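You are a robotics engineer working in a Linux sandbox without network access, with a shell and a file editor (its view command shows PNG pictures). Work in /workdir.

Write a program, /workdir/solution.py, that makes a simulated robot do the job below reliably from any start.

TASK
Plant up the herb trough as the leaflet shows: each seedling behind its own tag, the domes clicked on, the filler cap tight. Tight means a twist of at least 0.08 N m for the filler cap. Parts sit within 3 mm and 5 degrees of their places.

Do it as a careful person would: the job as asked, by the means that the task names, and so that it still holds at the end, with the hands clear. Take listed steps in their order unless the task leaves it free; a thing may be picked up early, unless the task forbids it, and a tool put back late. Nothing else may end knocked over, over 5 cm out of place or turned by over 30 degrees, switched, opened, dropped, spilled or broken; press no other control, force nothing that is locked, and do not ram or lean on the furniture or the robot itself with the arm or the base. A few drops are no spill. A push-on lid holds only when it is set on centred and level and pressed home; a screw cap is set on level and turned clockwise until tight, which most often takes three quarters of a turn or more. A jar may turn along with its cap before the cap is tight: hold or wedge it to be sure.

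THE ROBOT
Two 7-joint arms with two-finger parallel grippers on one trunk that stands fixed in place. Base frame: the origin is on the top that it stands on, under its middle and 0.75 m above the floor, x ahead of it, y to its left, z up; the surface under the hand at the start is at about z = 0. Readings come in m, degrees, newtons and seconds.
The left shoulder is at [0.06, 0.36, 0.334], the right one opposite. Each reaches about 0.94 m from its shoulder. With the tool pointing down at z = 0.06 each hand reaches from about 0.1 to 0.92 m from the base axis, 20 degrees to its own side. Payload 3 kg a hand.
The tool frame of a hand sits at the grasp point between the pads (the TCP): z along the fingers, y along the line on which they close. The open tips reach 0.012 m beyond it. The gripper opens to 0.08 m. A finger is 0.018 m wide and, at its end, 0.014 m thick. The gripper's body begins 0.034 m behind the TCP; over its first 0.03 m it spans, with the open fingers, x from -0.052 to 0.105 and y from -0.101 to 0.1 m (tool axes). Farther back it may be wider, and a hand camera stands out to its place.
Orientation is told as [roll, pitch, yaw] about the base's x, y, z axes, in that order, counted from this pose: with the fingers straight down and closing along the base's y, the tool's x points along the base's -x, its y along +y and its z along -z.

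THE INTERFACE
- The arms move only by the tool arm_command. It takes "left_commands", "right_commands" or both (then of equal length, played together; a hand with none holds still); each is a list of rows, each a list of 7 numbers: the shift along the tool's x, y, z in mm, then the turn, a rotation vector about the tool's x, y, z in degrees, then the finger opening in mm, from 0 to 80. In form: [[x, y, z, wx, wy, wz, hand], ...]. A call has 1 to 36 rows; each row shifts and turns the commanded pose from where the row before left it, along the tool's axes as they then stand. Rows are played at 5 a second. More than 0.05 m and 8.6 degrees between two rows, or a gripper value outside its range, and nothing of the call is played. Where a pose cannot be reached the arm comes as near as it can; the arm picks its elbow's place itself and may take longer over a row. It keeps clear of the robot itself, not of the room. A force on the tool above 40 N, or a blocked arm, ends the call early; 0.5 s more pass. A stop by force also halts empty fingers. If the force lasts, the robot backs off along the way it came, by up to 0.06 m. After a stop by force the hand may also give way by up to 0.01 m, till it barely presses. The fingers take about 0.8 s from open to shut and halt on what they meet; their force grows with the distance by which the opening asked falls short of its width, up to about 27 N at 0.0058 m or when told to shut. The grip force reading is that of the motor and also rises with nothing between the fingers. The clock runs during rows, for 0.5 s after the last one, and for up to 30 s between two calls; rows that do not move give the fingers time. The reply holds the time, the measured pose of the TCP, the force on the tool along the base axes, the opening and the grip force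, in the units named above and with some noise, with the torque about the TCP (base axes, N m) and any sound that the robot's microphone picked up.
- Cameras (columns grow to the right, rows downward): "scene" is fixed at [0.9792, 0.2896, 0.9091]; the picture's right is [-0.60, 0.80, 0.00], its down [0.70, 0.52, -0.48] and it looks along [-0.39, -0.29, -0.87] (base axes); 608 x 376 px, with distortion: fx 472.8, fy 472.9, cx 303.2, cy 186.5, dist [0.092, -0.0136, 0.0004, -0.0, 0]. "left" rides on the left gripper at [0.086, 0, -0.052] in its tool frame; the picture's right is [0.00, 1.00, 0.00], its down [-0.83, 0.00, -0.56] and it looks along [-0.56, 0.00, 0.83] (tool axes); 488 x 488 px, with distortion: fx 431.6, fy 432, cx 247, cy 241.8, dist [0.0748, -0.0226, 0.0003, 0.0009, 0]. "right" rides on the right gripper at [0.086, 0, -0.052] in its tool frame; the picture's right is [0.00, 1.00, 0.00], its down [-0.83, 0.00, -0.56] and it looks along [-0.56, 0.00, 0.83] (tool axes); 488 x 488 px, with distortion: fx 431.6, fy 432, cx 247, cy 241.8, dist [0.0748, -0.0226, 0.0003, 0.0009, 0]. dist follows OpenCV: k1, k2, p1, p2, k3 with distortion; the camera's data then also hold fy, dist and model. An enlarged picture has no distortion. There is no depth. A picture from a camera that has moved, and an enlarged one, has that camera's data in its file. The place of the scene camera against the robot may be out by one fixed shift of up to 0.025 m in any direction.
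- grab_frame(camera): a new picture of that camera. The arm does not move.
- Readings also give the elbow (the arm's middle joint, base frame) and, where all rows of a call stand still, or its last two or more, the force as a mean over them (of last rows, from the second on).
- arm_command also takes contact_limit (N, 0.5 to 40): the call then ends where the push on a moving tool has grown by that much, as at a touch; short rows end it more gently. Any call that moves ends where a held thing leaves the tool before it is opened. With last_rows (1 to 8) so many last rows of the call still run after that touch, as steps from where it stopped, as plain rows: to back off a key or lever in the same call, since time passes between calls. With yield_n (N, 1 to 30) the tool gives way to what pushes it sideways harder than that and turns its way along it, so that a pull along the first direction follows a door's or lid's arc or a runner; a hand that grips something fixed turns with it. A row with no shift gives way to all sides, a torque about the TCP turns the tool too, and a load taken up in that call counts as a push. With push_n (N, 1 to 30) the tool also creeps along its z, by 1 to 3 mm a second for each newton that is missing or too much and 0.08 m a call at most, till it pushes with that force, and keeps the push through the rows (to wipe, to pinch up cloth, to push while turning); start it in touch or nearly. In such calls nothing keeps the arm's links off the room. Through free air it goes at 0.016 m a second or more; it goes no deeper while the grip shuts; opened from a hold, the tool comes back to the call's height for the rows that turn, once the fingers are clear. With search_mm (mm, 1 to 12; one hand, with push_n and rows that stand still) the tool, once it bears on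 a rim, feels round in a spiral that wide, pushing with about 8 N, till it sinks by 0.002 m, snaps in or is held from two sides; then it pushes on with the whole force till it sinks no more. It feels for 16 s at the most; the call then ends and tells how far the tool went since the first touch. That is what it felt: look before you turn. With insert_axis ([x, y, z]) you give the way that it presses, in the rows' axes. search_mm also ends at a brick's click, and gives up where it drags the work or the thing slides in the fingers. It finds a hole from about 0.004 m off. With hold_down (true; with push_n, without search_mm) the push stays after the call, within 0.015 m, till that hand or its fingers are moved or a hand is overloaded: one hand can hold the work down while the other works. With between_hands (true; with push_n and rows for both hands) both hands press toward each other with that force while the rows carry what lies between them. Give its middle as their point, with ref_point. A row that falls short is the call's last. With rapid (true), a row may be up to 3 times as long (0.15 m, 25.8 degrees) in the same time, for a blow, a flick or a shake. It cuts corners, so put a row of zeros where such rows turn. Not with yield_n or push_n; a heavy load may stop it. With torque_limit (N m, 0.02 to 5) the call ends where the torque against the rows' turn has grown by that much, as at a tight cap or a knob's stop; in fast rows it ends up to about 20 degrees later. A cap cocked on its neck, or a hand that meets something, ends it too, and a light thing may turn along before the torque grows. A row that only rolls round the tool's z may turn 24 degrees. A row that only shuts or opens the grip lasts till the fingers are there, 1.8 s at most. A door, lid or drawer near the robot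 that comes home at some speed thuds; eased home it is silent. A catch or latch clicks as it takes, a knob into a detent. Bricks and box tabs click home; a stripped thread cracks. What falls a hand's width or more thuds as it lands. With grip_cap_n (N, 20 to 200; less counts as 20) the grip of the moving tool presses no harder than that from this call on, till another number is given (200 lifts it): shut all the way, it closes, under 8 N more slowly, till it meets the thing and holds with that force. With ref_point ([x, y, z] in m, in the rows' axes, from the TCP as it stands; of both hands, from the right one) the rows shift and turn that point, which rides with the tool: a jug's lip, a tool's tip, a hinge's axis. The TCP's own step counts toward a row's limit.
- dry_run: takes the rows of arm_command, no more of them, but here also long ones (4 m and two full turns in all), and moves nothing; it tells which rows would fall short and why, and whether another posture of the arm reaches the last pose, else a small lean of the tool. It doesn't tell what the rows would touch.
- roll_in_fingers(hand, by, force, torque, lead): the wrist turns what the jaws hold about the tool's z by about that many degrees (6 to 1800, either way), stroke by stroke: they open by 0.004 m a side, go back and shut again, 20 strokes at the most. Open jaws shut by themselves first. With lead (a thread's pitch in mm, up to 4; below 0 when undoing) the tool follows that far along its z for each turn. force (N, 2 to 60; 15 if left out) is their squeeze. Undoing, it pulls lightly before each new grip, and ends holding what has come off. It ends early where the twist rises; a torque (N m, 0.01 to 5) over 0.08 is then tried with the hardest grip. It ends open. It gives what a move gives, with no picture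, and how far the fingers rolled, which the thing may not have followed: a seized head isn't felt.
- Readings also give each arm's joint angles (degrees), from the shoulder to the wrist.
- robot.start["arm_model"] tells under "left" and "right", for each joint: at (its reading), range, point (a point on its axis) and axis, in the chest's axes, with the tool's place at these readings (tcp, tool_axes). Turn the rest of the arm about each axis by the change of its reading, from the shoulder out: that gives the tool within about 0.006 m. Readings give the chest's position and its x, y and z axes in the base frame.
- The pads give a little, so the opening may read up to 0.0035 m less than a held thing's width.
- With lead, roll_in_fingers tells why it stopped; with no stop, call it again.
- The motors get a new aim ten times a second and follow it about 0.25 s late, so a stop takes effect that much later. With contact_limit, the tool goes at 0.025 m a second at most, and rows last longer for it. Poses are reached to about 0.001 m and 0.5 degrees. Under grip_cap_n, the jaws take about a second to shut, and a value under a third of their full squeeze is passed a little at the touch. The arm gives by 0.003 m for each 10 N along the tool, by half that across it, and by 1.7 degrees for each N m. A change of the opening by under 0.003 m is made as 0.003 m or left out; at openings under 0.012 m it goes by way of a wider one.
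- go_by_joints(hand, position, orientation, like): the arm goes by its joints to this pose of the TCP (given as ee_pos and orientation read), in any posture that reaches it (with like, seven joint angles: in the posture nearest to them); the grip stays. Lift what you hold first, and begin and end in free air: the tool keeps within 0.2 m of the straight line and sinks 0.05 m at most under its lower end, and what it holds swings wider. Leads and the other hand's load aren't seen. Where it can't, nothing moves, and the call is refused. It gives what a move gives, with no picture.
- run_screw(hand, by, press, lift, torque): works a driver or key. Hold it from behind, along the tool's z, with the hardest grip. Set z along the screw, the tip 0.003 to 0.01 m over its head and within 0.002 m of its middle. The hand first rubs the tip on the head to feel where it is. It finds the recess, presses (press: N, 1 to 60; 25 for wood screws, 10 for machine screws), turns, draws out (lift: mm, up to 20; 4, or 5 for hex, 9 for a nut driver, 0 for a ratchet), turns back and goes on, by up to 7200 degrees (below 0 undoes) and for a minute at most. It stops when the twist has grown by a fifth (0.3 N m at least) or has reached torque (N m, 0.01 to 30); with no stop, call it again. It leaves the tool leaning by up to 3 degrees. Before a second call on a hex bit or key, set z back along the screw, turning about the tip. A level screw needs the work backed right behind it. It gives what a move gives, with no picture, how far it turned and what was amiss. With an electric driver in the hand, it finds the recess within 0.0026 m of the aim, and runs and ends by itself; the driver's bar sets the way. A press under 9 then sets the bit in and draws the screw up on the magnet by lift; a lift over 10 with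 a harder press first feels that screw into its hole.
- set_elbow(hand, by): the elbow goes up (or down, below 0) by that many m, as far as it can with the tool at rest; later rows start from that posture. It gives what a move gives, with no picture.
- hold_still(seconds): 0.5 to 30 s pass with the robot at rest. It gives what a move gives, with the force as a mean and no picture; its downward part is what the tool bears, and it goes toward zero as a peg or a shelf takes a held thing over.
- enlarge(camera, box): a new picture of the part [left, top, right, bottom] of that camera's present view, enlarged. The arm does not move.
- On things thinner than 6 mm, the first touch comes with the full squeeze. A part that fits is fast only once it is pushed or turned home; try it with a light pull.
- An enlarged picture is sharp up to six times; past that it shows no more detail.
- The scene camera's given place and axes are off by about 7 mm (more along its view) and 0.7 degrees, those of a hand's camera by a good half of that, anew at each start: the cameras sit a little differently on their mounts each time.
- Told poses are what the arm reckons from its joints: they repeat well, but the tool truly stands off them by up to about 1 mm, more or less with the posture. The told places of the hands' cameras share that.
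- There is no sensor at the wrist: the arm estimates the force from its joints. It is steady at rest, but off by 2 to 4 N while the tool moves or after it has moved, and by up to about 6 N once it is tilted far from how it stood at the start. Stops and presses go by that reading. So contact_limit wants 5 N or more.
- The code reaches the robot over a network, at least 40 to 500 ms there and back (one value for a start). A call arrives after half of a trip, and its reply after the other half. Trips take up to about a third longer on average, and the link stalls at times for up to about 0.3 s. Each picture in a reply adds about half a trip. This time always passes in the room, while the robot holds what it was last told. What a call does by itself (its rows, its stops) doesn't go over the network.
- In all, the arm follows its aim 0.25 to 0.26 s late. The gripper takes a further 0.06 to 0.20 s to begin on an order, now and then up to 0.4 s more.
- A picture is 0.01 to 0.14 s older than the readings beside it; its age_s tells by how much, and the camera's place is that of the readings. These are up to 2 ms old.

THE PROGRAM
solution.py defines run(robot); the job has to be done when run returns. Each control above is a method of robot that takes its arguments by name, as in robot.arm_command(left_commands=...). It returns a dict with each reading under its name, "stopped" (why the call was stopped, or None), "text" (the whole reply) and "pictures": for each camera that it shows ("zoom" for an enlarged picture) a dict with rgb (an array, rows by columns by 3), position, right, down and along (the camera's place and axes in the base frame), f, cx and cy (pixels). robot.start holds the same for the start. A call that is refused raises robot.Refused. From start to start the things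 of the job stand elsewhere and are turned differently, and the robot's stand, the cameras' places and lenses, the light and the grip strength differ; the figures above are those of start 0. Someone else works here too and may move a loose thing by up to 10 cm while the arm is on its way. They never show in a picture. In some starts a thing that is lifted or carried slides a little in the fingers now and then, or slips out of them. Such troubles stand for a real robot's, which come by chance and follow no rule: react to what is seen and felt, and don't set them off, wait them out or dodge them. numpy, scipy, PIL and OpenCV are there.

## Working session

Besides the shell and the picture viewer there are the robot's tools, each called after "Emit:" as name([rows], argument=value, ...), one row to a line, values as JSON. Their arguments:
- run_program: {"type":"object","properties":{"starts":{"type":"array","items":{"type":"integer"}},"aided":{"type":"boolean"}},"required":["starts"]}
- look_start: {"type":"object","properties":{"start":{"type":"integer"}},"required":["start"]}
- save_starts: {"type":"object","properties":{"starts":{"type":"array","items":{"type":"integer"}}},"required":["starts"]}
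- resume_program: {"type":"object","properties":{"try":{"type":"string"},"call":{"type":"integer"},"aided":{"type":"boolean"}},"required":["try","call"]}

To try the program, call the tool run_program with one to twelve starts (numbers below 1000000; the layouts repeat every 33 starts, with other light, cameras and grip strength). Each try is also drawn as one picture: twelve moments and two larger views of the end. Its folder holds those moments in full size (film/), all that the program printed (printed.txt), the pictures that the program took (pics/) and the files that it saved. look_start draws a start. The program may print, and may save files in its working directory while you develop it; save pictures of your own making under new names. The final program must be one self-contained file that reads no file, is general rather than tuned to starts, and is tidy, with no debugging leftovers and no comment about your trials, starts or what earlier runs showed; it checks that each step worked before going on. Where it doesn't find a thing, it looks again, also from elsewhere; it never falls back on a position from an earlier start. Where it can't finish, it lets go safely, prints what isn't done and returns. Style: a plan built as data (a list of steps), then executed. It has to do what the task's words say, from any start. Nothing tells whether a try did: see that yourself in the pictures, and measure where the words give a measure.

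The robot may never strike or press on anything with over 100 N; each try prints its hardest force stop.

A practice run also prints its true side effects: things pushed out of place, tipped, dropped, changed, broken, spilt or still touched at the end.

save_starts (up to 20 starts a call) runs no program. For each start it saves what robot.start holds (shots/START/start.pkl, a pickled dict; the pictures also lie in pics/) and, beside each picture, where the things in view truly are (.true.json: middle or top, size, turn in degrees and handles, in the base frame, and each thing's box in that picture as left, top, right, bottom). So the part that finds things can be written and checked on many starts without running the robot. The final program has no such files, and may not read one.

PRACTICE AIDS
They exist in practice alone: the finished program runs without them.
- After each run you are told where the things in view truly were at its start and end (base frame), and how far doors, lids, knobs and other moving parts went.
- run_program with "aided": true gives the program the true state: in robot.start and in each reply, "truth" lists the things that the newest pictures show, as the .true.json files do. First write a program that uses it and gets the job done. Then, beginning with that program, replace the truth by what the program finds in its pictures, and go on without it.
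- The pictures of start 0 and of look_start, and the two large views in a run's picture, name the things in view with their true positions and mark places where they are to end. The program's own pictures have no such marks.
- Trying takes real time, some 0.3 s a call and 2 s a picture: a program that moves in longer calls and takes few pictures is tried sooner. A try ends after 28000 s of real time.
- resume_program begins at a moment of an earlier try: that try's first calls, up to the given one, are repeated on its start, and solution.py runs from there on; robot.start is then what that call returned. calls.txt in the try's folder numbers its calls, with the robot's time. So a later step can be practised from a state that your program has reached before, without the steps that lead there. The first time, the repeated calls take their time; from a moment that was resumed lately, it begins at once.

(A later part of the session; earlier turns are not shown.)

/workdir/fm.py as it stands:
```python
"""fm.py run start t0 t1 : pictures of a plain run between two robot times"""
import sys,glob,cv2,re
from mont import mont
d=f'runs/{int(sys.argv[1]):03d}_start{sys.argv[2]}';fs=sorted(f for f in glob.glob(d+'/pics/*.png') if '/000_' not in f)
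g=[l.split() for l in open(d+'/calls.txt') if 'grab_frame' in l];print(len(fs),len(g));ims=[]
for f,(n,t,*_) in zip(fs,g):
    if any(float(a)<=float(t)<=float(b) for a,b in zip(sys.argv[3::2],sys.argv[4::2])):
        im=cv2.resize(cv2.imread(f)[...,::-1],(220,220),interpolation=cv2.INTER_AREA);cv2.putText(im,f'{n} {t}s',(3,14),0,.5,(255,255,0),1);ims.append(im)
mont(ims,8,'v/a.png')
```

```bash
cd /workdir && sed -n 400,765p src/e_job.py
```

```text
        """How well the thing could be taken in that hold if it lay at that pose."""
        tools = [hold.tool(spin, hold.leans[0]) for spin in hold.spins or level_spins(pose)]
        return max(merit for arm in self.arms
                   for merit, _ in self.approaches(arm, thing, pose, tools, hold.openings[0]))

    def better_rests(self, thing, hold):
        """Lists of poses on free spots: standing ones, then lying ones that suit that hold."""
        shape, spots = thing.shape, self.scene.free_spots(thing)
        if spots and not thing.kind.standing:
            yield spots
        stances = [shape.fallen, turn(x=180)] if shape is CAP else [shape.fallen]
        for stance in stances if spots and askew(thing) else ():
            lying = shape.laid(stance @ shift(*-shape.middle), 0)
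            poses = [spot @ turn(z=yaw) @ lying for spot in spots for yaw in ALL_ROUND[::2]]
            poses.sort(key=lambda at: apart(at, thing.pose) / 200 - self.ease(thing, at, hold))
            yield poses[:14]
            yield poses[:60]

    def way_out(self, thing, hold):
        """The direction of the shortest free way to where a fallen thing could be taken."""
        ways = sorted(ring(1, 0, count=24), key=lambda way: abs(way @ thing.pose[:3, 2]))
        for distance, way in itertools.product((25, 50, 90, 140, 200), ways):
            goal = shift(*distance * way) @ thing.pose
            if (tilt_of(thing.pose) > 70 and all(apart(goal, other) > 12 for other in self.shunned)
                    and self.scene.way_is_free(thing, distance * way)
                    and self.ease(thing, goal, hold) > -np.inf):
                self.shunned.append(goal)
                return way
        raise OutOfReach(f"the {thing.kind.name} can't be rolled clear")

    def coax(self, thing, way):
        """Moves a fallen thing a little that way with the shut fingers.

        They push it from behind where they have room, and else roll it by its top.
        """
        def worth(option):
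            arm, sunk, *tools = option
            return min(self.merit(arm, tool, 0, around) for tool in tools) + sunk

        points, around = carry(thing.pose, thing.shape.skin), self.scene.obstacles(thing)
        top = points[points[:, 2] > points[:, 2].max() - 1].mean(axis=0)
        behind = ((points - top) @ way).min() - 18
        options = [(arm, sunk, *(shift(*top + step * way) @ shift(z=12 - sunk) @ turn(z=spin) @ DOWN
                                 for step in steps))
                   for sunk, steps in ((14, (behind, behind + 60)), (0, (-8, 45)))
                   for arm in self.arms for spin in ALL_ROUND]
        arm, sunk, start, end = best = max(options, key=worth)
        if worth(best) == -np.inf:
            raise OutOfReach(f"the {thing.kind.name} is out of reach")
        arm.opening = 0.0
        self.travel(self.call_on(arm), shift(z=15 + sunk) @ start)
        arm.lower(shift(z=0 if sunk else -2.5 if thing.shape is SEEDLING else -12) @ start, 1.0, 5)
        arm.lower(at_height(end, arm.pose[2, 3] - 0.6), 2.5, 9)
        arm.move(shift(z=60) @ arm.pose)
        thing.pose = shift(*(20 + 2 * sunk) * way) @ thing.pose

    def make_room(self, thing):
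        """Moves a thing that can't be taken as it rests, or else the nearest one in its way."""
        near = [other for other in self.scene.known() if other.state == "loose" and other.kind.small
                and other.shape is not other.kind.standing and apart(other.pose, thing.pose) < 140]
        for mover in sorted(near, key=lambda other: apart(other.pose, thing.pose)):
            handling = next(step.handling for step in PLAN if step.part == mover.kind.name)
            for targets, hold in itertools.product(self.better_rests(mover, handling.passing),
                                                   handling.shifting):
                with suppress(OutOfReach):
                    grip, target = self.choose(mover, hold, targets)
                    self.pick(grip)
                    return self.set_down(grip.arm, target)
            with suppress(OutOfReach):
                return self.coax(mover, self.way_out(mover, handling.passing))
        self.shunned.clear()
        raise OutOfReach(f"the {thing.kind.name} is out of reach")

    def stand_up(self, thing, handling):
        """Takes a fallen thing with one hand and then, in its hold for fitting, with the other."""
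        if not handling.passing or tilt_of(thing.pose) < 45:
            raise OutOfReach(f"the {thing.kind.name} has not fallen over")
        grip, _ = self.choose(thing, handling.passing)
        self.pick(grip)
        return self.hand_over(grip.arm, handling.fitting)

    def fetch(self, thing, step):
        """Gets the thing into a hand, ready to be set in; gives the arm and the seated pose."""
        for _ in range(5):
            with suppress(OutOfReach):
                grip, target = self.choose(thing, step.handling.fitting, [self.seat(step)])
                self.pick(grip)
                return grip.arm, target
            try:
                arm = self.stand_up(thing, step.handling)
                if thing.kind.standing:
                    return arm, self.best_turn(arm, [self.seat(step)])
                self.put_back(arm)
            except OutOfReach:
                self.make_room(thing)
            self.locate(thing)
        raise OutOfReach(f"the {thing.kind.name} is out of reach")

    # ---- fitting a part

    def pots_at(self, pose):
        return [pot for pot in self.scene.known()
                if pot.shape is POT and pot.state == "seated" and apart(pot.pose, pose) < 10]

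    def seat(self, step):
        """The pose in which the step's part belongs; seedlings and domes go by their pot."""
        if step.part == "deck":
            return self.scene.trough.pose @ shift(*step.seat)
        pose = self.scene.deck.pose @ shift(*step.seat)
        for pot in self.pots_at(pose):
            pose[:2, 3] = carry(pot.pose, [0, 0, 48])[:2]
        return pose

    def aim(self, arm, step, spin):
        """Looks at the held part and at its seat, and gives the tool pose that would seat it."""
        view, scene = arm.look(), self.scene
        self.sight_load(arm, view)
        if arm.load is not scene.deck:
            self.sight_deck(view)
        for pot in self.pots_at(self.seat(step)):
            sighting = fit(view, POT, pot.pose, leeway((1, 1, 0.1), 0.1),
                           scene.known(pot, scene.trough))
            if sighting.score > 0.6 and sighting.outline.seen > 0.25:
                pot.pose = sighting.pose
        return self.seat(step) @ turn(z=spin) @ inv(arm.grasp)

    def set_in(self, arm, step, spin, bias):
        """Brings the held part over its seat and into it, off by the bias along the tool's x."""
        depth, play = step.handling.depth, step.handling.play
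        self.travel(arm, shift(z=depth + 25) @ self.seat(step) @ turn(z=spin) @ inv(arm.grasp))
        for _ in range(4):
            goal = self.aim(arm, step, spin) @ shift(x=bias)
            over = shift(z=depth + 5) @ goal
            off = (over @ arm.grasp - arm.load.pose)[:3, 3]
            if norm(off[:2]) < play and norm(off) < 3 and swing_between(over, arm.pose) < 1.2:
                break
            arm.move(over)
        step.handling.fasten(self, arm, goal)

    def rest_in(self, arm, goal):
        """Lowers a part until it rests in its seat."""
        if not arm.lower(shift(z=7) @ goal, 3.0, 7):
            arm.lower(shift(z=-1.5) @ goal, 1.0, 6)
        for reach in (2.5, 4.0):
            if arm.above(goal) > 2.2:
                arm.jiggle(reach, reach / 3, 6)
        self.expect_at(arm, goal, 3.0)

    def plant(self, arm, goal):
        """Lowers a seedling onto the floor of its pot without pressing it."""
        arm.lower(shift(z=0.5) @ goal, 2.5, 6)
        self.expect_at(arm, goal, 8.0)

    def push_in(self, arm, goal):
        """Pushes a tag's stem down its socket, feeling for the slot if it meets the rim."""
        arm.lower(shift(z=11) @ goal, 0.8, 6)
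        if arm.above(goal) > 14:
            arm.play([arm.pose] * 3, push_n=10, search_mm=4)
        self.expect_at(arm, goal, 15.0)
        arm.lower(at_height(arm.pose, goal[2, 3] - 5), 1.2, 14)
        self.expect_at(arm, goal, 8.0)

    def click_on(self, arm, goal):
        """Presses a dome onto its pot, giving way sideways, until it is heard to snap."""
        def touch_down():
            arm.lower(shift(z=-3) @ goal, 1.0, 6)
            if arm.above(goal) > 7:
                arm.jiggle(4.5, 0, 5)

        arm.lower(shift(z=14) @ goal, 4.0, 7)
        self.expect_at(arm, goal, 18.0)
        for press in (touch_down,
                      lambda: arm.play([arm.pose] * 8, push_n=20, yield_n=2),
                      lambda: arm.play([arm.pose] * 8, push_n=29, yield_n=2),
                      lambda: arm.lower(shift(z=-25) @ arm.pose, 1.0, 34)):
            press()
            if "snap" in arm.text:
                arm.play([shift(z=GIVE * max(arm.force[2], 0.0)) @ arm.pose] * 2)
                return
            self.expect_at(arm, goal, 7.0)
        raise Stuck("the dome did not snap on")

    def screw_on(self, arm, goal):
        """Sets the cap on the neck and turns it until the twist shows that it is tight."""
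        arm.lower(shift(z=3) @ goal, 0.8, 6)
        self.expect_at(arm, goal, 7.5)
        turned = arm.roll(by=900, torque=0.14, lead=3)
        if "torque asked" not in arm.stopped:
            turned += arm.roll(by=900, torque=0.14, lead=3)
        if "torque asked" not in arm.stopped or turned < 240:
            arm.roll(by=-900, lead=-3)
            arm.grip(0)
            raise Stuck("the cap did not run down its thread and come tight")

    @staticmethod
    def expect_at(arm, goal, within):
        if arm.above(goal) > within:
            raise Stuck(f"the {arm.load.kind.name} did not go down into its seat")

    def sits(self, view, thing, step):
        """Whether the picture shows the part in its seat."""
        scene = self.scene
        if thing is scene.deck:
            sighting = fit_afresh(view, DECK, self.seat(step), leeway(4, 2), (), reach=8)
        else:
            self.sight_deck(view)
            sighting = fit(view, thing.shape, self.seat(step), leeway((1, 1, 0.5), 1.5),
                           scene.known(thing, scene.trough))
        level = at_height(upright(sighting.pose), self.seat(step)[2, 3])
        raised = abs(carry(sighting.pose - level, thing.shape.corners)[:, 2]).max()
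        paint = own_paint(view, sighting.pose, thing.kind)
        if sighting.score < 0.45 or raised > 2.8 or paint < 0.06:
            return False
        thing.pose, thing.state = level, "seated"
        return True

    def check_seated(self, arm, thing, step):
        if not (self.sits(arm.look(), thing, step)
                or self.sits(self.view_from_above(thing.pose, 300), thing, step)):
            raise Trouble(f"the {thing.kind.name} does not sit in its place")

    def fit_part(self, step):
        """One attempt at a step."""
        scene = self.scene
        spare = [thing for thing in scene.things
                 if thing.kind.name == step.part and thing.state == "loose"]
        thing = min(spare, key=self.bother)
        if thing is scene.deck:
            self.locate(thing)
        covered = any(over_trough(corner, scene.trough.pose)
                      for corner in carry(scene.deck.pose, DECK.corners))
        for arm in self.arms if covered else [self.nearest_arm(scene.deck.pose)]:
            if arm.trim is None:
                self.calibrate(arm)
        if thing is not scene.deck:
            self.locate(thing)
        elif not covered:
            self.locate_trough()
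        arm, target = self.fetch(thing, step)
        spin = yaw_of(inv(self.seat(step)) @ target)
        if thing is scene.deck and covered:
            self.locate_trough()
        for bias in BIASES:
            try:
                self.set_in(self.call_on(arm), step, spin, bias)
                break
            except Stuck as trouble:
                if bias == BIASES[-1]:
                    raise
                print(f"{step.part}: {trouble}")
                arm.move(shift(z=step.handling.depth + 10) @ arm.pose)
                if isinstance(trouble, Strayed):
                    self.locate_trough()
        self.let_go(arm, 130 if thing is scene.deck else 60)
        self.check_seated(arm, thing, step)

    def bother(self, thing):
        """Ranks like parts: any on the trough, then standing ones, and of these the near ones."""
        if thing.pose is None or thing is self.scene.deck:
            return np.inf
        return (apart(thing.pose, self.scene.deck.pose) + 1000 * (tilt_of(thing.pose) > 45)
                - 2000 * aloft(thing.shape, thing.pose))

    def recover(self):
        """After trouble: gets the hands up and clear, and puts back what is held."""
        for arm in sorted(self.arms, key=lambda arm: bool(arm.load)):
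            with suppress(*self.troubles):
                if arm.pose[2, 3] < 300:
                    arm.move(shift(z=50) @ arm.pose if arm.load else arm.pose @ shift(z=-50))
            with suppress(Trouble):
                if arm.load:
                    self.sight_load(arm, arm.look())
            if arm.load:
                self.put_back(arm)

    def carry_out(self, step):
        self.shunned.clear()
        for attempt in range(ATTEMPTS):
            try:
                if attempt:
                    self.recover()
                    if self.scene.deck.state == "seated":
                        self.locate_trough()
                self.fit_part(step)
                return True
            except self.troubles as trouble:
                print(f"{step.part}: {trouble}")
        with suppress(*self.troubles):
            self.recover()
        return False

    def withdraw(self):
        """Gets the hands clear; what could not be put back is lowered onto whatever is below."""
        for arm in self.arms:
            with suppress(*self.troubles):
                if arm.load:
                    arm.lower(at_height(arm.pose, 0), 4.0, 6)
                    self.let_go(arm)
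                self.travel(arm, arm.rest)


def level_spins(pose):
    """The tool's yaws on a round thing; on a fallen one the fingers have to close nearly level."""
    if abs(tilt_of(pose) - 90) > 45:
        return ALL_ROUND
    level = heading(pose[2, :2])
    return [level + side + roll for side in (0, 180) for roll in both_ways(0, 11, 22)]


def settled(sighting, last, hold):
    """A measured pose, without the slight tilt and the spin that a round thing can't show."""
    pose = sighting.pose
    if not hold.spins:
        pose = pose @ turn(z=yaw_of(inv(pose) @ last))
    return upright(pose) if tilt_of(pose) < PLUMB and sighting.shape is not DECK else pose


# ---------------------------------------------------------------- the plan

DECKS = Handling(Job.rest_in, 6, 0.8, Hold((15, HOLE_Y, 3), (30, 24), (2, 8), spins=(90, -90)))
CAPS = Handling(
    Job.screw_on, 9.2, 0.8, Hold((0, 0, 5.5), (39, 46), (25, 32)),
    [Hold((0, 0, 8), (39, 39), (25, 32), both_ways(0, 20, 40, 140, 160, 180)),
     Hold((0, 0, 11), (39, 39), (25, 32)), Hold((0, 0, -1), (39, 39), (25, 32), both_ways(90))],
    Hold((0, 0, 0), (39, 39), (25, 32), (-110, -130, -142)))
POTS = Handling(
    Job.rest_in, 38.5, 1.5, Hold((0, 0, 45.5), (66, 58), (44, 52.5), both_ways(0, 15, 30)),
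    [Hold((0, 0, 45.5), (62, 58), (44, 52.5), both_ways(0, 15, 30, 45)),
     Hold((0, 0, 10), (54, 50), (31, 42), both_ways(60, 75, 90)),
     Hold((0, 0, 17), (50, 50), (33, 43), both_ways(75, 90, 105, 120))],
    Hold((0, 0, 9), (54, 50), (31, 42), (-90, -105, -120, -135)))
SEEDLINGS = Handling(
    Job.plant, 26.5, 1.2, Hold((0, 0, 28.5), (48, 41), (24, 33)),
    [Hold((0, 0, 28.5), (42, 41), (24, 33), both_ways(0, 20, 40)),
     Hold((0, 0, 8), (46, 41), (24, 33), both_ways(60, 75, 90, 110)),
     Hold((0, 0, 10), (40, 40), (24, 33), both_ways(55, 75, 90, 105, 125), bite=3)],
    Hold((0, 0, 8), (46, 41), (24, 33), (-105, -125)))
TAGS = Handling(
    Job.push_in, 17, 0.7, Hold((0, 0, 24), (20, 12), (0.7, 4.2), spins=(0, 180)),
    [Hold((0, 0, 19), (49, 49), (35, 43), both_ways(45, 60, 75, 90, 105), (90, -90), bite=3),
     Hold((0, 0, -3), (18, 18), (4.5, 10), both_ways(90), (90, -90), bite=3),
     Hold((0, 0, 10), (47, 47), (33, 41), both_ways(90), (90, -90), bite=3, twist=90)],
    Hold((0, 0, -3), (20, 20), (4.5, 10), (-90,), (90, -90), bite=3))
DOMES = Handling(
    Job.click_on, 52, 0.9, Hold((0, 0, 72), (34, 30), (9.5, 16)),
    [Hold((0, 0, 72), (34, 34), (9.5, 16), both_ways(0, 25, 45, 55, 65, 75, 88)),
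     Hold((0, 0, 75), (34, 34), (9.5, 16), both_ways(100))],
    Hold((0, 0, 22), (70, 66), (48, 58), (-90, -105, -120)))

PLAN = [
    Step("deck", (0, 0, DECK_LEVEL), DECKS),
    Step("filler cap", (NECK_X, HOLE_Y, 1), CAPS),
    *(Step("pot", (x, HOLE_Y, -38.5), POTS) for x in HOLES.values()),
    *(Step(f"{herb} seedling", (x, HOLE_Y, -12), SEEDLINGS) for herb, x in HOLES.items()),
    *(Step(f"{herb} tag", (x, SOCKET_Y, -9), TAGS) for herb, x in HOLES.items()),
    *(Step("dome", (x, HOLE_Y, 4), DOMES) for x in HOLES.values()),
]


def run(robot):
    job = Job(robot)
    with suppress(*job.troubles):
        job.survey(job.scene.things)
    left_over = list(itertools.dropwhile(job.carry_out, PLAN))
    job.withdraw()
    print("Not done: " + ", ".join(step.part for step in left_over) if left_over else "All done.")
```

```bash
cd /workdir && cut -c1-140 runs/058_start312945/calls.txt | sed -n 190,330p
```

```text
190 473.8 s grab_frame
191 480.4 s arm_command
192 480.7 s grab_frame
193 482.5 s arm_command
194 482.9 s grab_frame
195 486.6 s arm_command
196 488.2 s arm_command
197 489.9 s arm_command
198 490.2 s grab_frame
199 492.2 s go_by_joints
200 500.3 s arm_command
201 500.6 s grab_frame
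202 502.7 s dry_run
203 503.1 s dry_run
204 511.5 s arm_command
205 512.7 s arm_command
206 513.1 s grab_frame
207 515.8 s arm_command
208 516.1 s grab_frame
209 518.7 s arm_command
210 519.9 s arm_command
211 521.0 s arm_command
212 522.6 s arm_command
213 524.1 s arm_command
214 525.6 s arm_command
215 527.7 s arm_command
216 529.2 s arm_command
217 529.5 s grab_frame
218 536.1 s arm_command
219 536.4 s grab_frame
220 538.1 s arm_command
221 538.5 s grab_frame
222 542.2 s arm_command
223 543.8 s arm_command
224 545.5 s arm_command
225 545.9 s grab_frame
226 551.7 s arm_command
227 552.0 s grab_frame
228 554.9 s dry_run
229 555.3 s dry_run
230 563.7 s arm_command
231 565.3 s arm_command
232 565.7 s grab_frame
233 568.4 s arm_command
234 568.8 s grab_frame
235 571.1 s arm_command
236 572.4 s arm_command
237 574.0 s arm_command
238 575.5 s arm_command
239 577.0 s arm_command
240 578.5 s arm_command
241 580.5 s arm_command
242 582.0 s arm_command
243 582.5 s grab_frame
244 588.4 s arm_command
245 588.8 s grab_frame
246 590.5 s arm_command
247 590.9 s grab_frame
248 594.6 s arm_command
249 596.3 s arm_command
250 597.9 s arm_command
251 598.3 s grab_frame
252 604.5 s arm_command
253 604.9 s grab_frame
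254 606.0 s dry_run
255 606.4 s dry_run
256 613.1 s arm_command
257 613.4 s grab_frame
258 616.1 s arm_command
259 616.5 s grab_frame
260 618.1 s arm_command
261 620.2 s arm_command
262 621.9 s arm_command
263 624.0 s arm_command
264 625.6 s arm_command
265 625.9 s grab_frame
266 632.9 s arm_command
267 633.3 s grab_frame
268 635.1 s arm_command
269 635.4 s grab_frame
270 639.4 s arm_command
271 643.0 s arm_command
272 644.7 s arm_command
273 646.4 s arm_command
274 646.7 s grab_frame
275 653.1 s arm_command
276 653.5 s grab_frame
277 654.6 s dry_run
278 655.0 s dry_run
279 661.1 s arm_command
280 661.5 s grab_frame
281 664.4 s arm_command
282 664.7 s grab_frame
283 667.0 s arm_command
284 668.9 s arm_command
285 671.0 s arm_command
286 672.4 s arm_command
287 672.7 s grab_frame
288 677.3 s arm_command
289 677.6 s grab_frame
290 679.3 s arm_command
291 679.6 s grab_frame
292 681.2 s arm_command
293 681.5 s grab_frame
294 685.5 s arm_command
295 688.9 s arm_command
296 691.1 s arm_command
297 692.8 s arm_command
298 694.0 s arm_command
299 694.3 s grab_frame
300 701.3 s arm_command
301 701.6 s grab_frame
302 702.6 s dry_run
303 702.9 s dry_run
304 709.4 s arm_command
305 709.8 s grab_frame
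306 712.6 s arm_command
307 713.0 s grab_frame
308 715.3 s arm_command
309 717.3 s arm_command
310 719.3 s arm_command
311 720.7 s arm_command
312 721.1 s grab_frame
313 724.0 s arm_command
314 725.7 s arm_command
315 726.0 s grab_frame
316 731.8 s arm_command
317 733.6 s go_by_joints
318 739.3 s arm_command
319 739.7 s grab_frame
320 745.2 s arm_command
321 751.4 s arm_command
322 751.7 s grab_frame
323 755.9 s arm_command
324 756.2 s grab_frame
325 759.7 s arm_command
326 760.0 s grab_frame
327 766.0 s arm_command
328 766.5 s grab_frame
329 774.2 s arm_command
330 774.5 s grab_frame
```

View /workdir/runs/058_start312945/film.png

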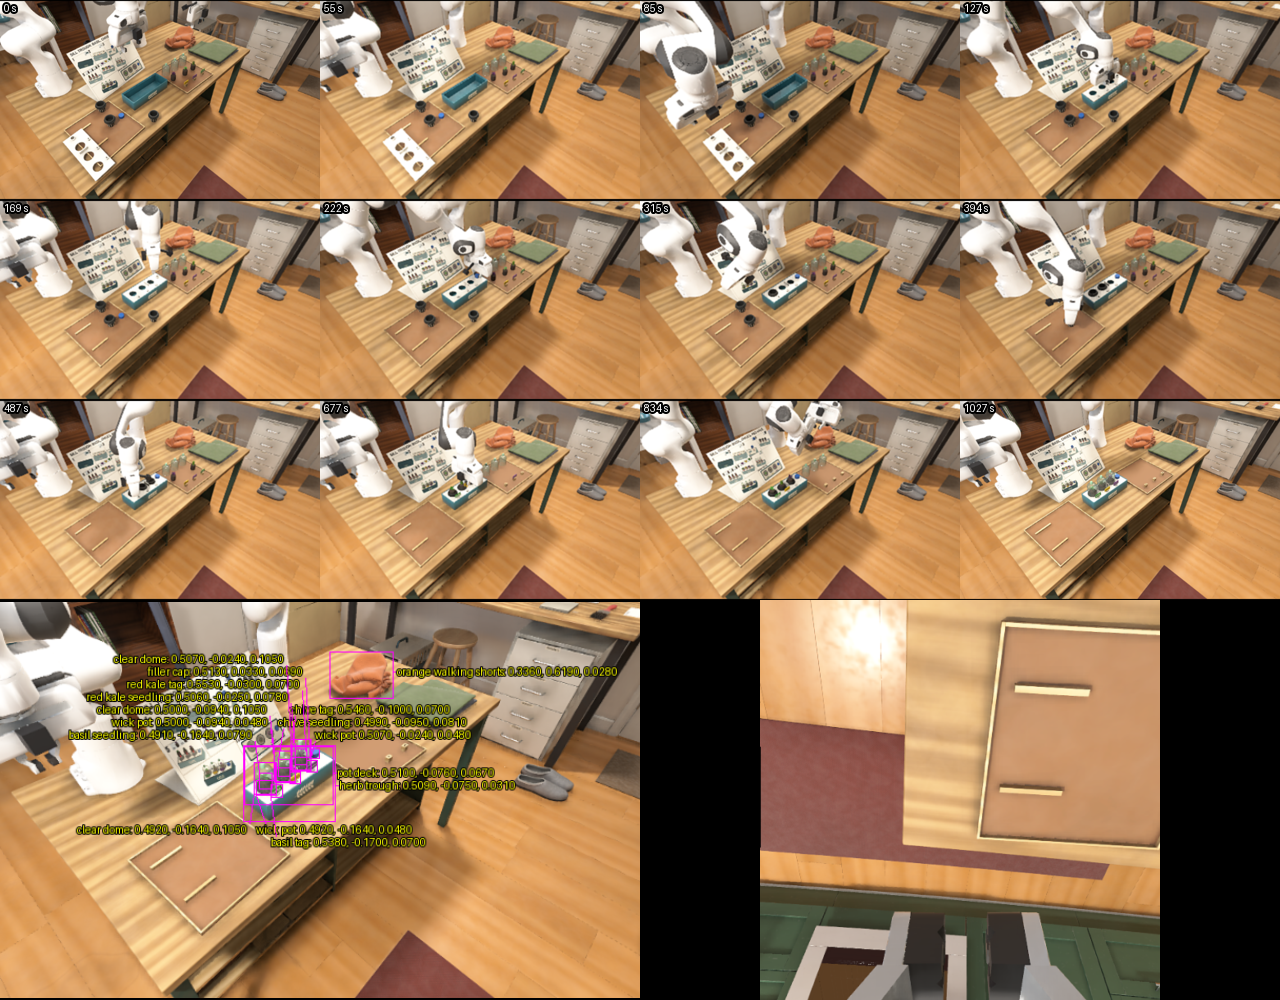

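```bash
cd /workdir && python fm.py 58 312945 700 900 && sed -n 1,330p src/c_vision.py
```

```text
134 134


# ---------------------------------------------------------------- pictures

def camera_pose(picture):
    pose = shift(*(1000 * np.asarray(picture["position"])))
    axes = np.column_stack([picture["right"], picture["down"], picture["along"]])
    pose[:3, :3] = Rotation.from_matrix(axes).as_matrix()
    return pose


def sampled(image, pixels):
    """The image's values at a table of pixel positions."""
    return cv2.remap(image, pixels.astype(np.float32), None, cv2.INTER_LINEAR,
                     borderMode=cv2.BORDER_REPLICATE)


class View:
    """One picture of a hand camera."""

    def __init__(self, picture, trim, fingers):
        self.picture, self.fingers = picture, fingers
        self.rgb = picture["rgb"].astype(np.float32) + 12
        self.log = np.log(self.rgb)
        self.told = camera_pose(picture)
        self.pose = self.told @ trim
        self.eye = self.pose[:3, 3]
        self.slopes = {}

    def project(self, points, camera=None):
        local = carry(inv(self.pose if camera is None else camera), points)
        x, y = np.clip(local[:, :2] / np.maximum(local[:, 2:], 1.0), -9, 9).T
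        lens = self.picture
        k1, k2, p1, p2, k3 = lens.get("dist", np.zeros(5))
        r2 = np.minimum(x * x + y * y, 1.0)
        bulge = 1 + r2 * (k1 + r2 * (k2 + r2 * k3)) + 2 * p1 * y + 2 * p2 * x
        return np.c_[lens["cx"] + lens["f"] * (x * bulge + p2 * r2),
                     lens["cy"] + lens.get("fy", lens["f"]) * (y * bulge + p1 * r2)]

    def onto(self, pixels, height):
        """The points at that height which show at these pixels."""
        lens = self.picture
        flat = (np.reshape(pixels, (-1, 1, 2)) - (lens["cx"], lens["cy"])) / lens["f"]
        flat = cv2.undistortPoints(flat, np.eye(3), lens.get("dist"))[:, 0]
        lines = np.c_[flat, np.ones(len(flat))] @ self.pose[:3, :3].T
        return self.eye + lines * (height - self.eye[2]) / np.minimum(lines[:, 2:], -0.05)

    @cached_property
    def colours(self):
        """Each pixel's paint values; the wood's yellow tells how washed out the picture is."""
        soft = cv2.GaussianBlur(self.log, (0, 0), 0.8)
        hues, light = soft[..., ::2] - soft[..., 1:2], soft.mean(axis=2)
        vividness = np.clip(np.percentile(hues[..., 1], 15) / -0.4, 0.7, 1.1)
        return np.dstack([hues / vividness, light - np.median(light)])

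    def painted(self, paint):
        """1 where the picture has that paint, else 0."""
        return cv2.inRange(self.colours, *np.array(PAINTS[paint], float)) & 1

    def scale(self, point):
        """Pixels for each mm at that point."""
        return self.picture["f"] / max(carry(inv(self.pose), point)[2], 60.0)

    def off_axis(self, point):
        x, y, z = carry(inv(self.pose), point)
        return heading((z, np.hypot(x, y)))

    def shows(self, points, others=()):
        """Which points lie in the picture, hidden neither by the fingers nor by other things."""
        pixels = self.project(points)
        free = ((pixels > 4) & (pixels < np.array(self.rgb.shape[1::-1]) - 5)).all(axis=1)
        for finger in self.fingers:
            free &= finger.entry(self.eye, points, 0.0) > 0
        for other in others:
            back = inv(other.pose)
            eye, local = carry(back, self.eye), carry(back, points)
            lines = (local - eye) / norm(local - eye, axis=1, keepdims=True)
            near = norm(np.cross(lines, other.shape.middle - eye), axis=1) < other.shape.radius
            for solid in other.shape.solids if near.any() else ():
                free[near] &= solid.entry(eye, local[near], 1.5) > -5
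        return free

    def bareness(self, points):
        """How far round each of these points on the ground there is nothing but plain wood."""
        plain = self.painted("wood") & (np.hypot(*self.slope(2)).max(axis=2) < 0.16)
        plain[[0, -1]] = plain[:, [0, -1]] = 0
        rooms = sampled(cv2.distanceTransform(plain, cv2.DIST_L2, 3), self.project(points)[None])[0]
        return rooms * self.eye[2] / self.picture["f"]

    def slope(self, blur):
        """Steps of the log colours across columns and rows, at that blur."""
        if blur not in self.slopes:
            soft = cv2.GaussianBlur(self.log, (0, 0), blur) * 2.5 * np.hypot(blur, 1)
            self.slopes[blur] = [np.gradient(soft, axis=a).astype(np.float32) for a in (1, 0)]
        return self.slopes[blur]


class Outline:
    """Points along the edges that a shape at some pose should show in a view."""

    def __init__(self, view, shape, pose, others):
        self.view, self.scale = view, view.scale(carry(pose, shape.middle))
        loops = list(shape.marks)
        for solid in shape.solids:
            if solid.tint is not None:
                pixels = view.project(carry(pose, solid.points)).astype(np.float32)
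                rim = cv2.convexHull(pixels, returnPoints=False).ravel()
                loops.append(Loop(solid.points[rim], solid.tint, owner=solid))
        spacing = np.clip(shape.radius * self.scale / 22, 2.0, 7.0)
        parts = [self.along(shape, pose, spacing / (3 if loop.tint is MINT else 1), loop)
                 for loop in loops]
        points, normals, tints, doubts = (np.concatenate(column) for column in zip(*parts))
        shown = view.shows(carry(pose, points), others)
        self.seen = float(shown.sum() / max(len(shown), 1))
        self.points, self.normals, self.tints = points[shown], normals[shown], tints[shown]
        self.doubts = doubts[shown]
        self.pixels = view.project(carry(pose, self.points))
        self.found, self.contrast = self.pixels, np.zeros(len(self.points))

    def along(self, shape, pose, spacing, loop):
        """Points on a loop, with outward normals, tints and the width of wall seen beside them."""
        def project(points):
            return self.view.project(carry(pose, points))

        pixels = project(loop.points)
        sides = np.roll(pixels, -1, axis=0) - pixels
        edges = np.roll(loop.points, -1, axis=0) - loop.points
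        lengths = np.minimum(norm(sides, axis=1), 2 * self.scale * norm(edges, axis=1)) + 1e-6
        stations = np.interp(np.arange(spacing / 2, lengths.sum(), spacing),
                             np.r_[0, lengths.cumsum()], np.arange(len(pixels) + 1))
        index = stations.astype(int)
        points = loop.points[index] + (stations - index)[:, None] * edges[index]
        ahead = project(points + 1e-3 * edges[index]) - project(points)
        sense = np.sign(np.sum(pixels[:, 0] * sides[:, 1] - pixels[:, 1] * sides[:, 0]))
        normals = sense * ahead[:, ::-1] * (1, -1) / (norm(ahead, axis=1, keepdims=True) + 1e-12)
        wall = project(points - (0, 0, loop.wall)) - project(points)
        doubts = np.sum(wall * normals, axis=1).clip(0, None) / self.scale
        if loop.tint is GLASS:
            doubts += 0.4
        eye, free = carry(inv(pose), self.view.eye), np.ones(len(points), bool)
        for solid in shape.solids:
            if solid is not loop.owner:
                entry = solid.entry(eye, points, -0.2)
                free &= np.isinf(entry) if solid.tint is loop.tint else entry > 0
        return points[free], normals[free], np.tile(loop.tint, (free.sum(), 1, 1)), doubts[free]

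    def slide(self, reach):
        """Matches the outline as a whole, at its best shift within that many mm."""
        if len(self.points) < 8:
            return 0.0
        blur = int(np.ceil(reach * self.scale / 9))
        steps = np.arange(-9, 10) * reach * self.scale / 9
        shifts = np.array([s for s in itertools.product(steps, steps) if norm(s) <= steps[-1]])
        drops = 0
        for slope, normal in zip(self.view.slope(blur), self.normals.T):
            values = sampled(slope, self.pixels[:, None] + shifts)
            drops = drops - values @ (self.tints * normal[:, None, None]).swapaxes(1, 2)
        merits = np.tanh(2 * np.maximum(drops[..., 0], drops[..., 1])).clip(-0.3, None).mean(axis=0)
        self.found = self.pixels + shifts[merits.argmax()]
        self.contrast = np.ones(len(self.points))
        return float(merits.max())

    def snap(self, reach):
        """Matches each point to the best edge within that many mm across the outline."""
        reach = max(2.0, reach * self.scale)
        across = np.arange(-2 * int(reach + 4), 2 * int(reach + 4) + 1) / 2
        grid = self.pixels[:, None] + across[:, None] * self.normals[:, None]
        sideways = (self.normals[:, ::-1] * (1, -1))[:, None]
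        colours = sum(sampled(self.view.rgb, grid + k * sideways) for k in (-1, 0, 1))
        slopes = gaussian_filter1d(colours, 2, axis=1, order=1) / colours.mean(1, keepdims=True)
        drops = (-7 * slopes @ self.tints.swapaxes(1, 2)).max(axis=2)
        before, here, after = drops[:, :-2], drops[:, 1:-1], drops[:, 2:]
        across = across[1:-1]
        peaks = (here > before) & (here >= after) & (here > 0) & (abs(across) <= reach)
        merits = peaks * np.tanh(2 * here) * np.exp(-(across / reach) ** 2)
        best = np.arange(len(here)), merits.argmax(axis=1)
        bend = np.minimum(before - 2 * here + after, -1e-6)
        offsets = np.where(peaks, across + (before - after) / bend / 4, 0)[best]
        self.found = self.pixels + offsets[:, None] * self.normals
        self.contrast = (peaks * here)[best]

    def misses(self, pose, camera=None):
        """How far each point lies from its match, in mm."""
        pixels = self.view.project(carry(pose, self.points), camera)
        return np.sum((pixels - self.found) * self.normals, axis=1) / self.scale

    def weights(self, misses, reach):
        """Weak and stray matches count less, and one outline counts like a dozen measurements."""
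        trust = np.clip(self.contrast / 0.4, 0, 1) ** 2
        trust = trust / (1 + (misses / max(reach / 3, 0.6 / self.scale)) ** 2)
        noise = 0.1 + 0.15 / self.scale + self.doubts / 2
        return np.sqrt(trust * 12 / max(len(trust), 60)) / noise

    def agreement(self, pose, camera=None):
        """The share of the outline that lies on a clear edge, with all its sides counted alike."""
        close = abs(self.misses(pose, camera)) < 0.4 + 0.7 / self.scale + self.doubts
        sides = np.round(np.arctan2(*self.normals.T) * 4 / np.pi).astype(int) % 8
        shares = 1 / (np.bincount(sides)[sides] + len(sides) / 10)
        return float(np.average(close * np.clip(self.contrast / 0.2 - 0.6, 0, 1), weights=shares))


def leeway(position, angle, axes=np.eye(4), pivot=(0, 0, 0)):
    """Weighs a pose's change: how far its pivot may be off along and about each of the axes."""
    sigmas = np.r_[np.broadcast_to(position, 3), np.broadcast_to(angle, 3)]
    lever = np.eye(6)
    lever[:3, 3:] = np.radians(np.cross(np.eye(3), pivot)).T
    return np.kron(np.eye(2), axes[:3, :3].T) @ lever / sigmas[:, None]


def descend(outlines, misses, reach, prior, start, rounds):
    """Robust Gauss-Newton steps on misses(outline, x), with x drawn toward zero by the prior."""
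    x = np.array(start, float)
    for _ in range(rounds):
        rows, values = [prior], [prior @ x]
        for outline in outlines:
            now = misses(outline, x)
            rates = [(misses(outline, x + 0.01 * axis) - now) / 0.01 for axis in np.eye(len(x))]
            weights = outline.weights(now, reach)
            rows.append((rates * weights).T)
            values.append(now * weights)
        x -= np.linalg.lstsq(np.vstack(rows), np.concatenate(values), rcond=None)[0]
    return x


@dataclass
class Sighting:
    shape: Shape
    pose: np.ndarray
    outline: Outline
    score: float = 0.0


def score_of(sighting):
    return sighting.score


def fit(view, shape, guess, prior, others=(), reach=0.0, more_views=()):
    """The pose near the guess at which the shape's edges lie best on those in the pictures."""
    def misses(outline, step):
        return outline.misses(nudged(guess, step))

    x, pose = np.zeros(6), guess
    stages = [(Outline.slide, reach, 9 * reach)] if reach else []
    stages += [(Outline.snap, mm, mm) for mm in (3.0, 2.0, 1.2, 0.8)]
    for match, within, tolerance in stages:
        outlines = [Outline(each, shape, pose, others) for each in (view, *more_views)]
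        shown = [outline for outline in outlines if len(outline.points) >= 8]
        if not shown:
            return Sighting(shape, guess, outlines[0])
        for outline in shown:
            match(outline, within)
        x = descend(shown, misses, tolerance, prior, x, 3)
        pose = nudged(guess, x)
    score = np.average([outline.agreement(pose) for outline in shown],
                       weights=[outline.seen for outline in shown])
    return Sighting(shape, pose, shown[0], float(score))


def fit_afresh(view, shape, guess, prior, others, reach):
    """The best fit from several depths, for a guess that may be well off."""
    ray = (guess[:3, 3] - view.eye) / norm(guess[:3, 3] - view.eye)
    roughs = [fit(view, shape, shift(*depth * ray) @ guess, prior, others, reach)
              for depth in ((0, -9, 9) if shape.radius > 100 else (0,))]
    return max((fit(view, shape, rough.pose, prior, others) for rough in roughs), key=score_of)


def fit_from_all_sides(views, shape, guess, others):
    """The best fit to several pictures, for a guess whose height and turn may be well off."""
    def promise(pose):
        return sum(Outline(view, shape, pose, others).slide(reach) for view in views)

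    def refined(pose, within):
        return fit(views[0], shape, pose, leeway(20, 20), others, within, views[1:])

    centred, sightings = guess @ shift(*shape.middle), []
    slight_turns = box(both_ways(0, 22), both_ways(0, 22), (0,))
    any_turns = Rotation.random(300, 0).as_rotvec(degrees=True)
    any_heights = np.arange(14, -10 - shape.lowest(guess).clip(5, None), -14)
    for reach, ups, turns in ((4, both_ways(0, 9, 18), slight_turns), (7, any_heights, any_turns)):
        starts = [nudged(centred, (0, 0, up, *angles)) @ shift(*-shape.middle)
                  for up in ups for angles in turns]
        sightings += [refined(refined(pose, reach).pose, 0.0)
                      for pose in sorted(starts, key=promise)[-5:]]
        if max(map(score_of, sightings)) > 0.7:
            break
    return max(sightings, key=score_of)


def ends_told_apart(views, pose):
    """A cap's pose the right way round: its open end shows a rim round a darker hollow."""
    view = max(views, key=lambda view: abs(view.pose[:, 2] @ pose[:, 2]))
    height, top_is_near = 2 * CAP.middle[2], carry(inv(pose), view.eye)[2] > 0
    rings = [carry(pose, ring(radius, height * top_is_near)) for radius in (12.8, 8)]
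    rim, middle = sampled(view.log, np.array([view.project(points) for points in rings]))
    hollow = np.median(abs(rim - middle)) > 0.3
    return pose @ shift(z=height) @ turn(x=180) if hollow == top_is_near else pose


def camera_trim(sightings):
    """The camera's offset from its told place, and the pose, that best explain the sightings."""
    def misses(outline, x):
        return outline.misses(nudged(first, x[:6]), outline.view.told @ nudged(np.eye(4), x[6:]))

    outlines, first = [sighting.outline for sighting in sightings], sightings[0].pose
    x, prior = np.zeros(12), np.diag(1 / np.array([30] * 6 + [4, 4, 8] + [0.5] * 3))
    for reach in (100, 3, 1):
        x = descend(outlines, misses, reach, prior, x, 4)
    pose, trim = nudged(first, x[:6]), nudged(np.eye(4), x[6:])
    if min(outline.agreement(pose, outline.view.told @ trim) for outline in outlines) < 0.55:
        raise Trouble("the views of the deck do not agree")
    return trim, pose


# ---------------------------------------------------------------- finding things

FLOOR = 5.0  # height of the trays' floors above the table
PLUMB = 5.0  # a thing that seems to lean by less than this stands straight
GRID = box(range(250, 760, 10), range(-700, 700, 10), (FLOOR,))


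def aloft(shape, pose):
    """Whether a thing rests on other things rather than on the ground."""
    return shape is DECK or shape.lowest(pose) > 17


def middle_of(thing):
    return carry(thing.pose, thing.shape.middle)


def askew(thing):
```

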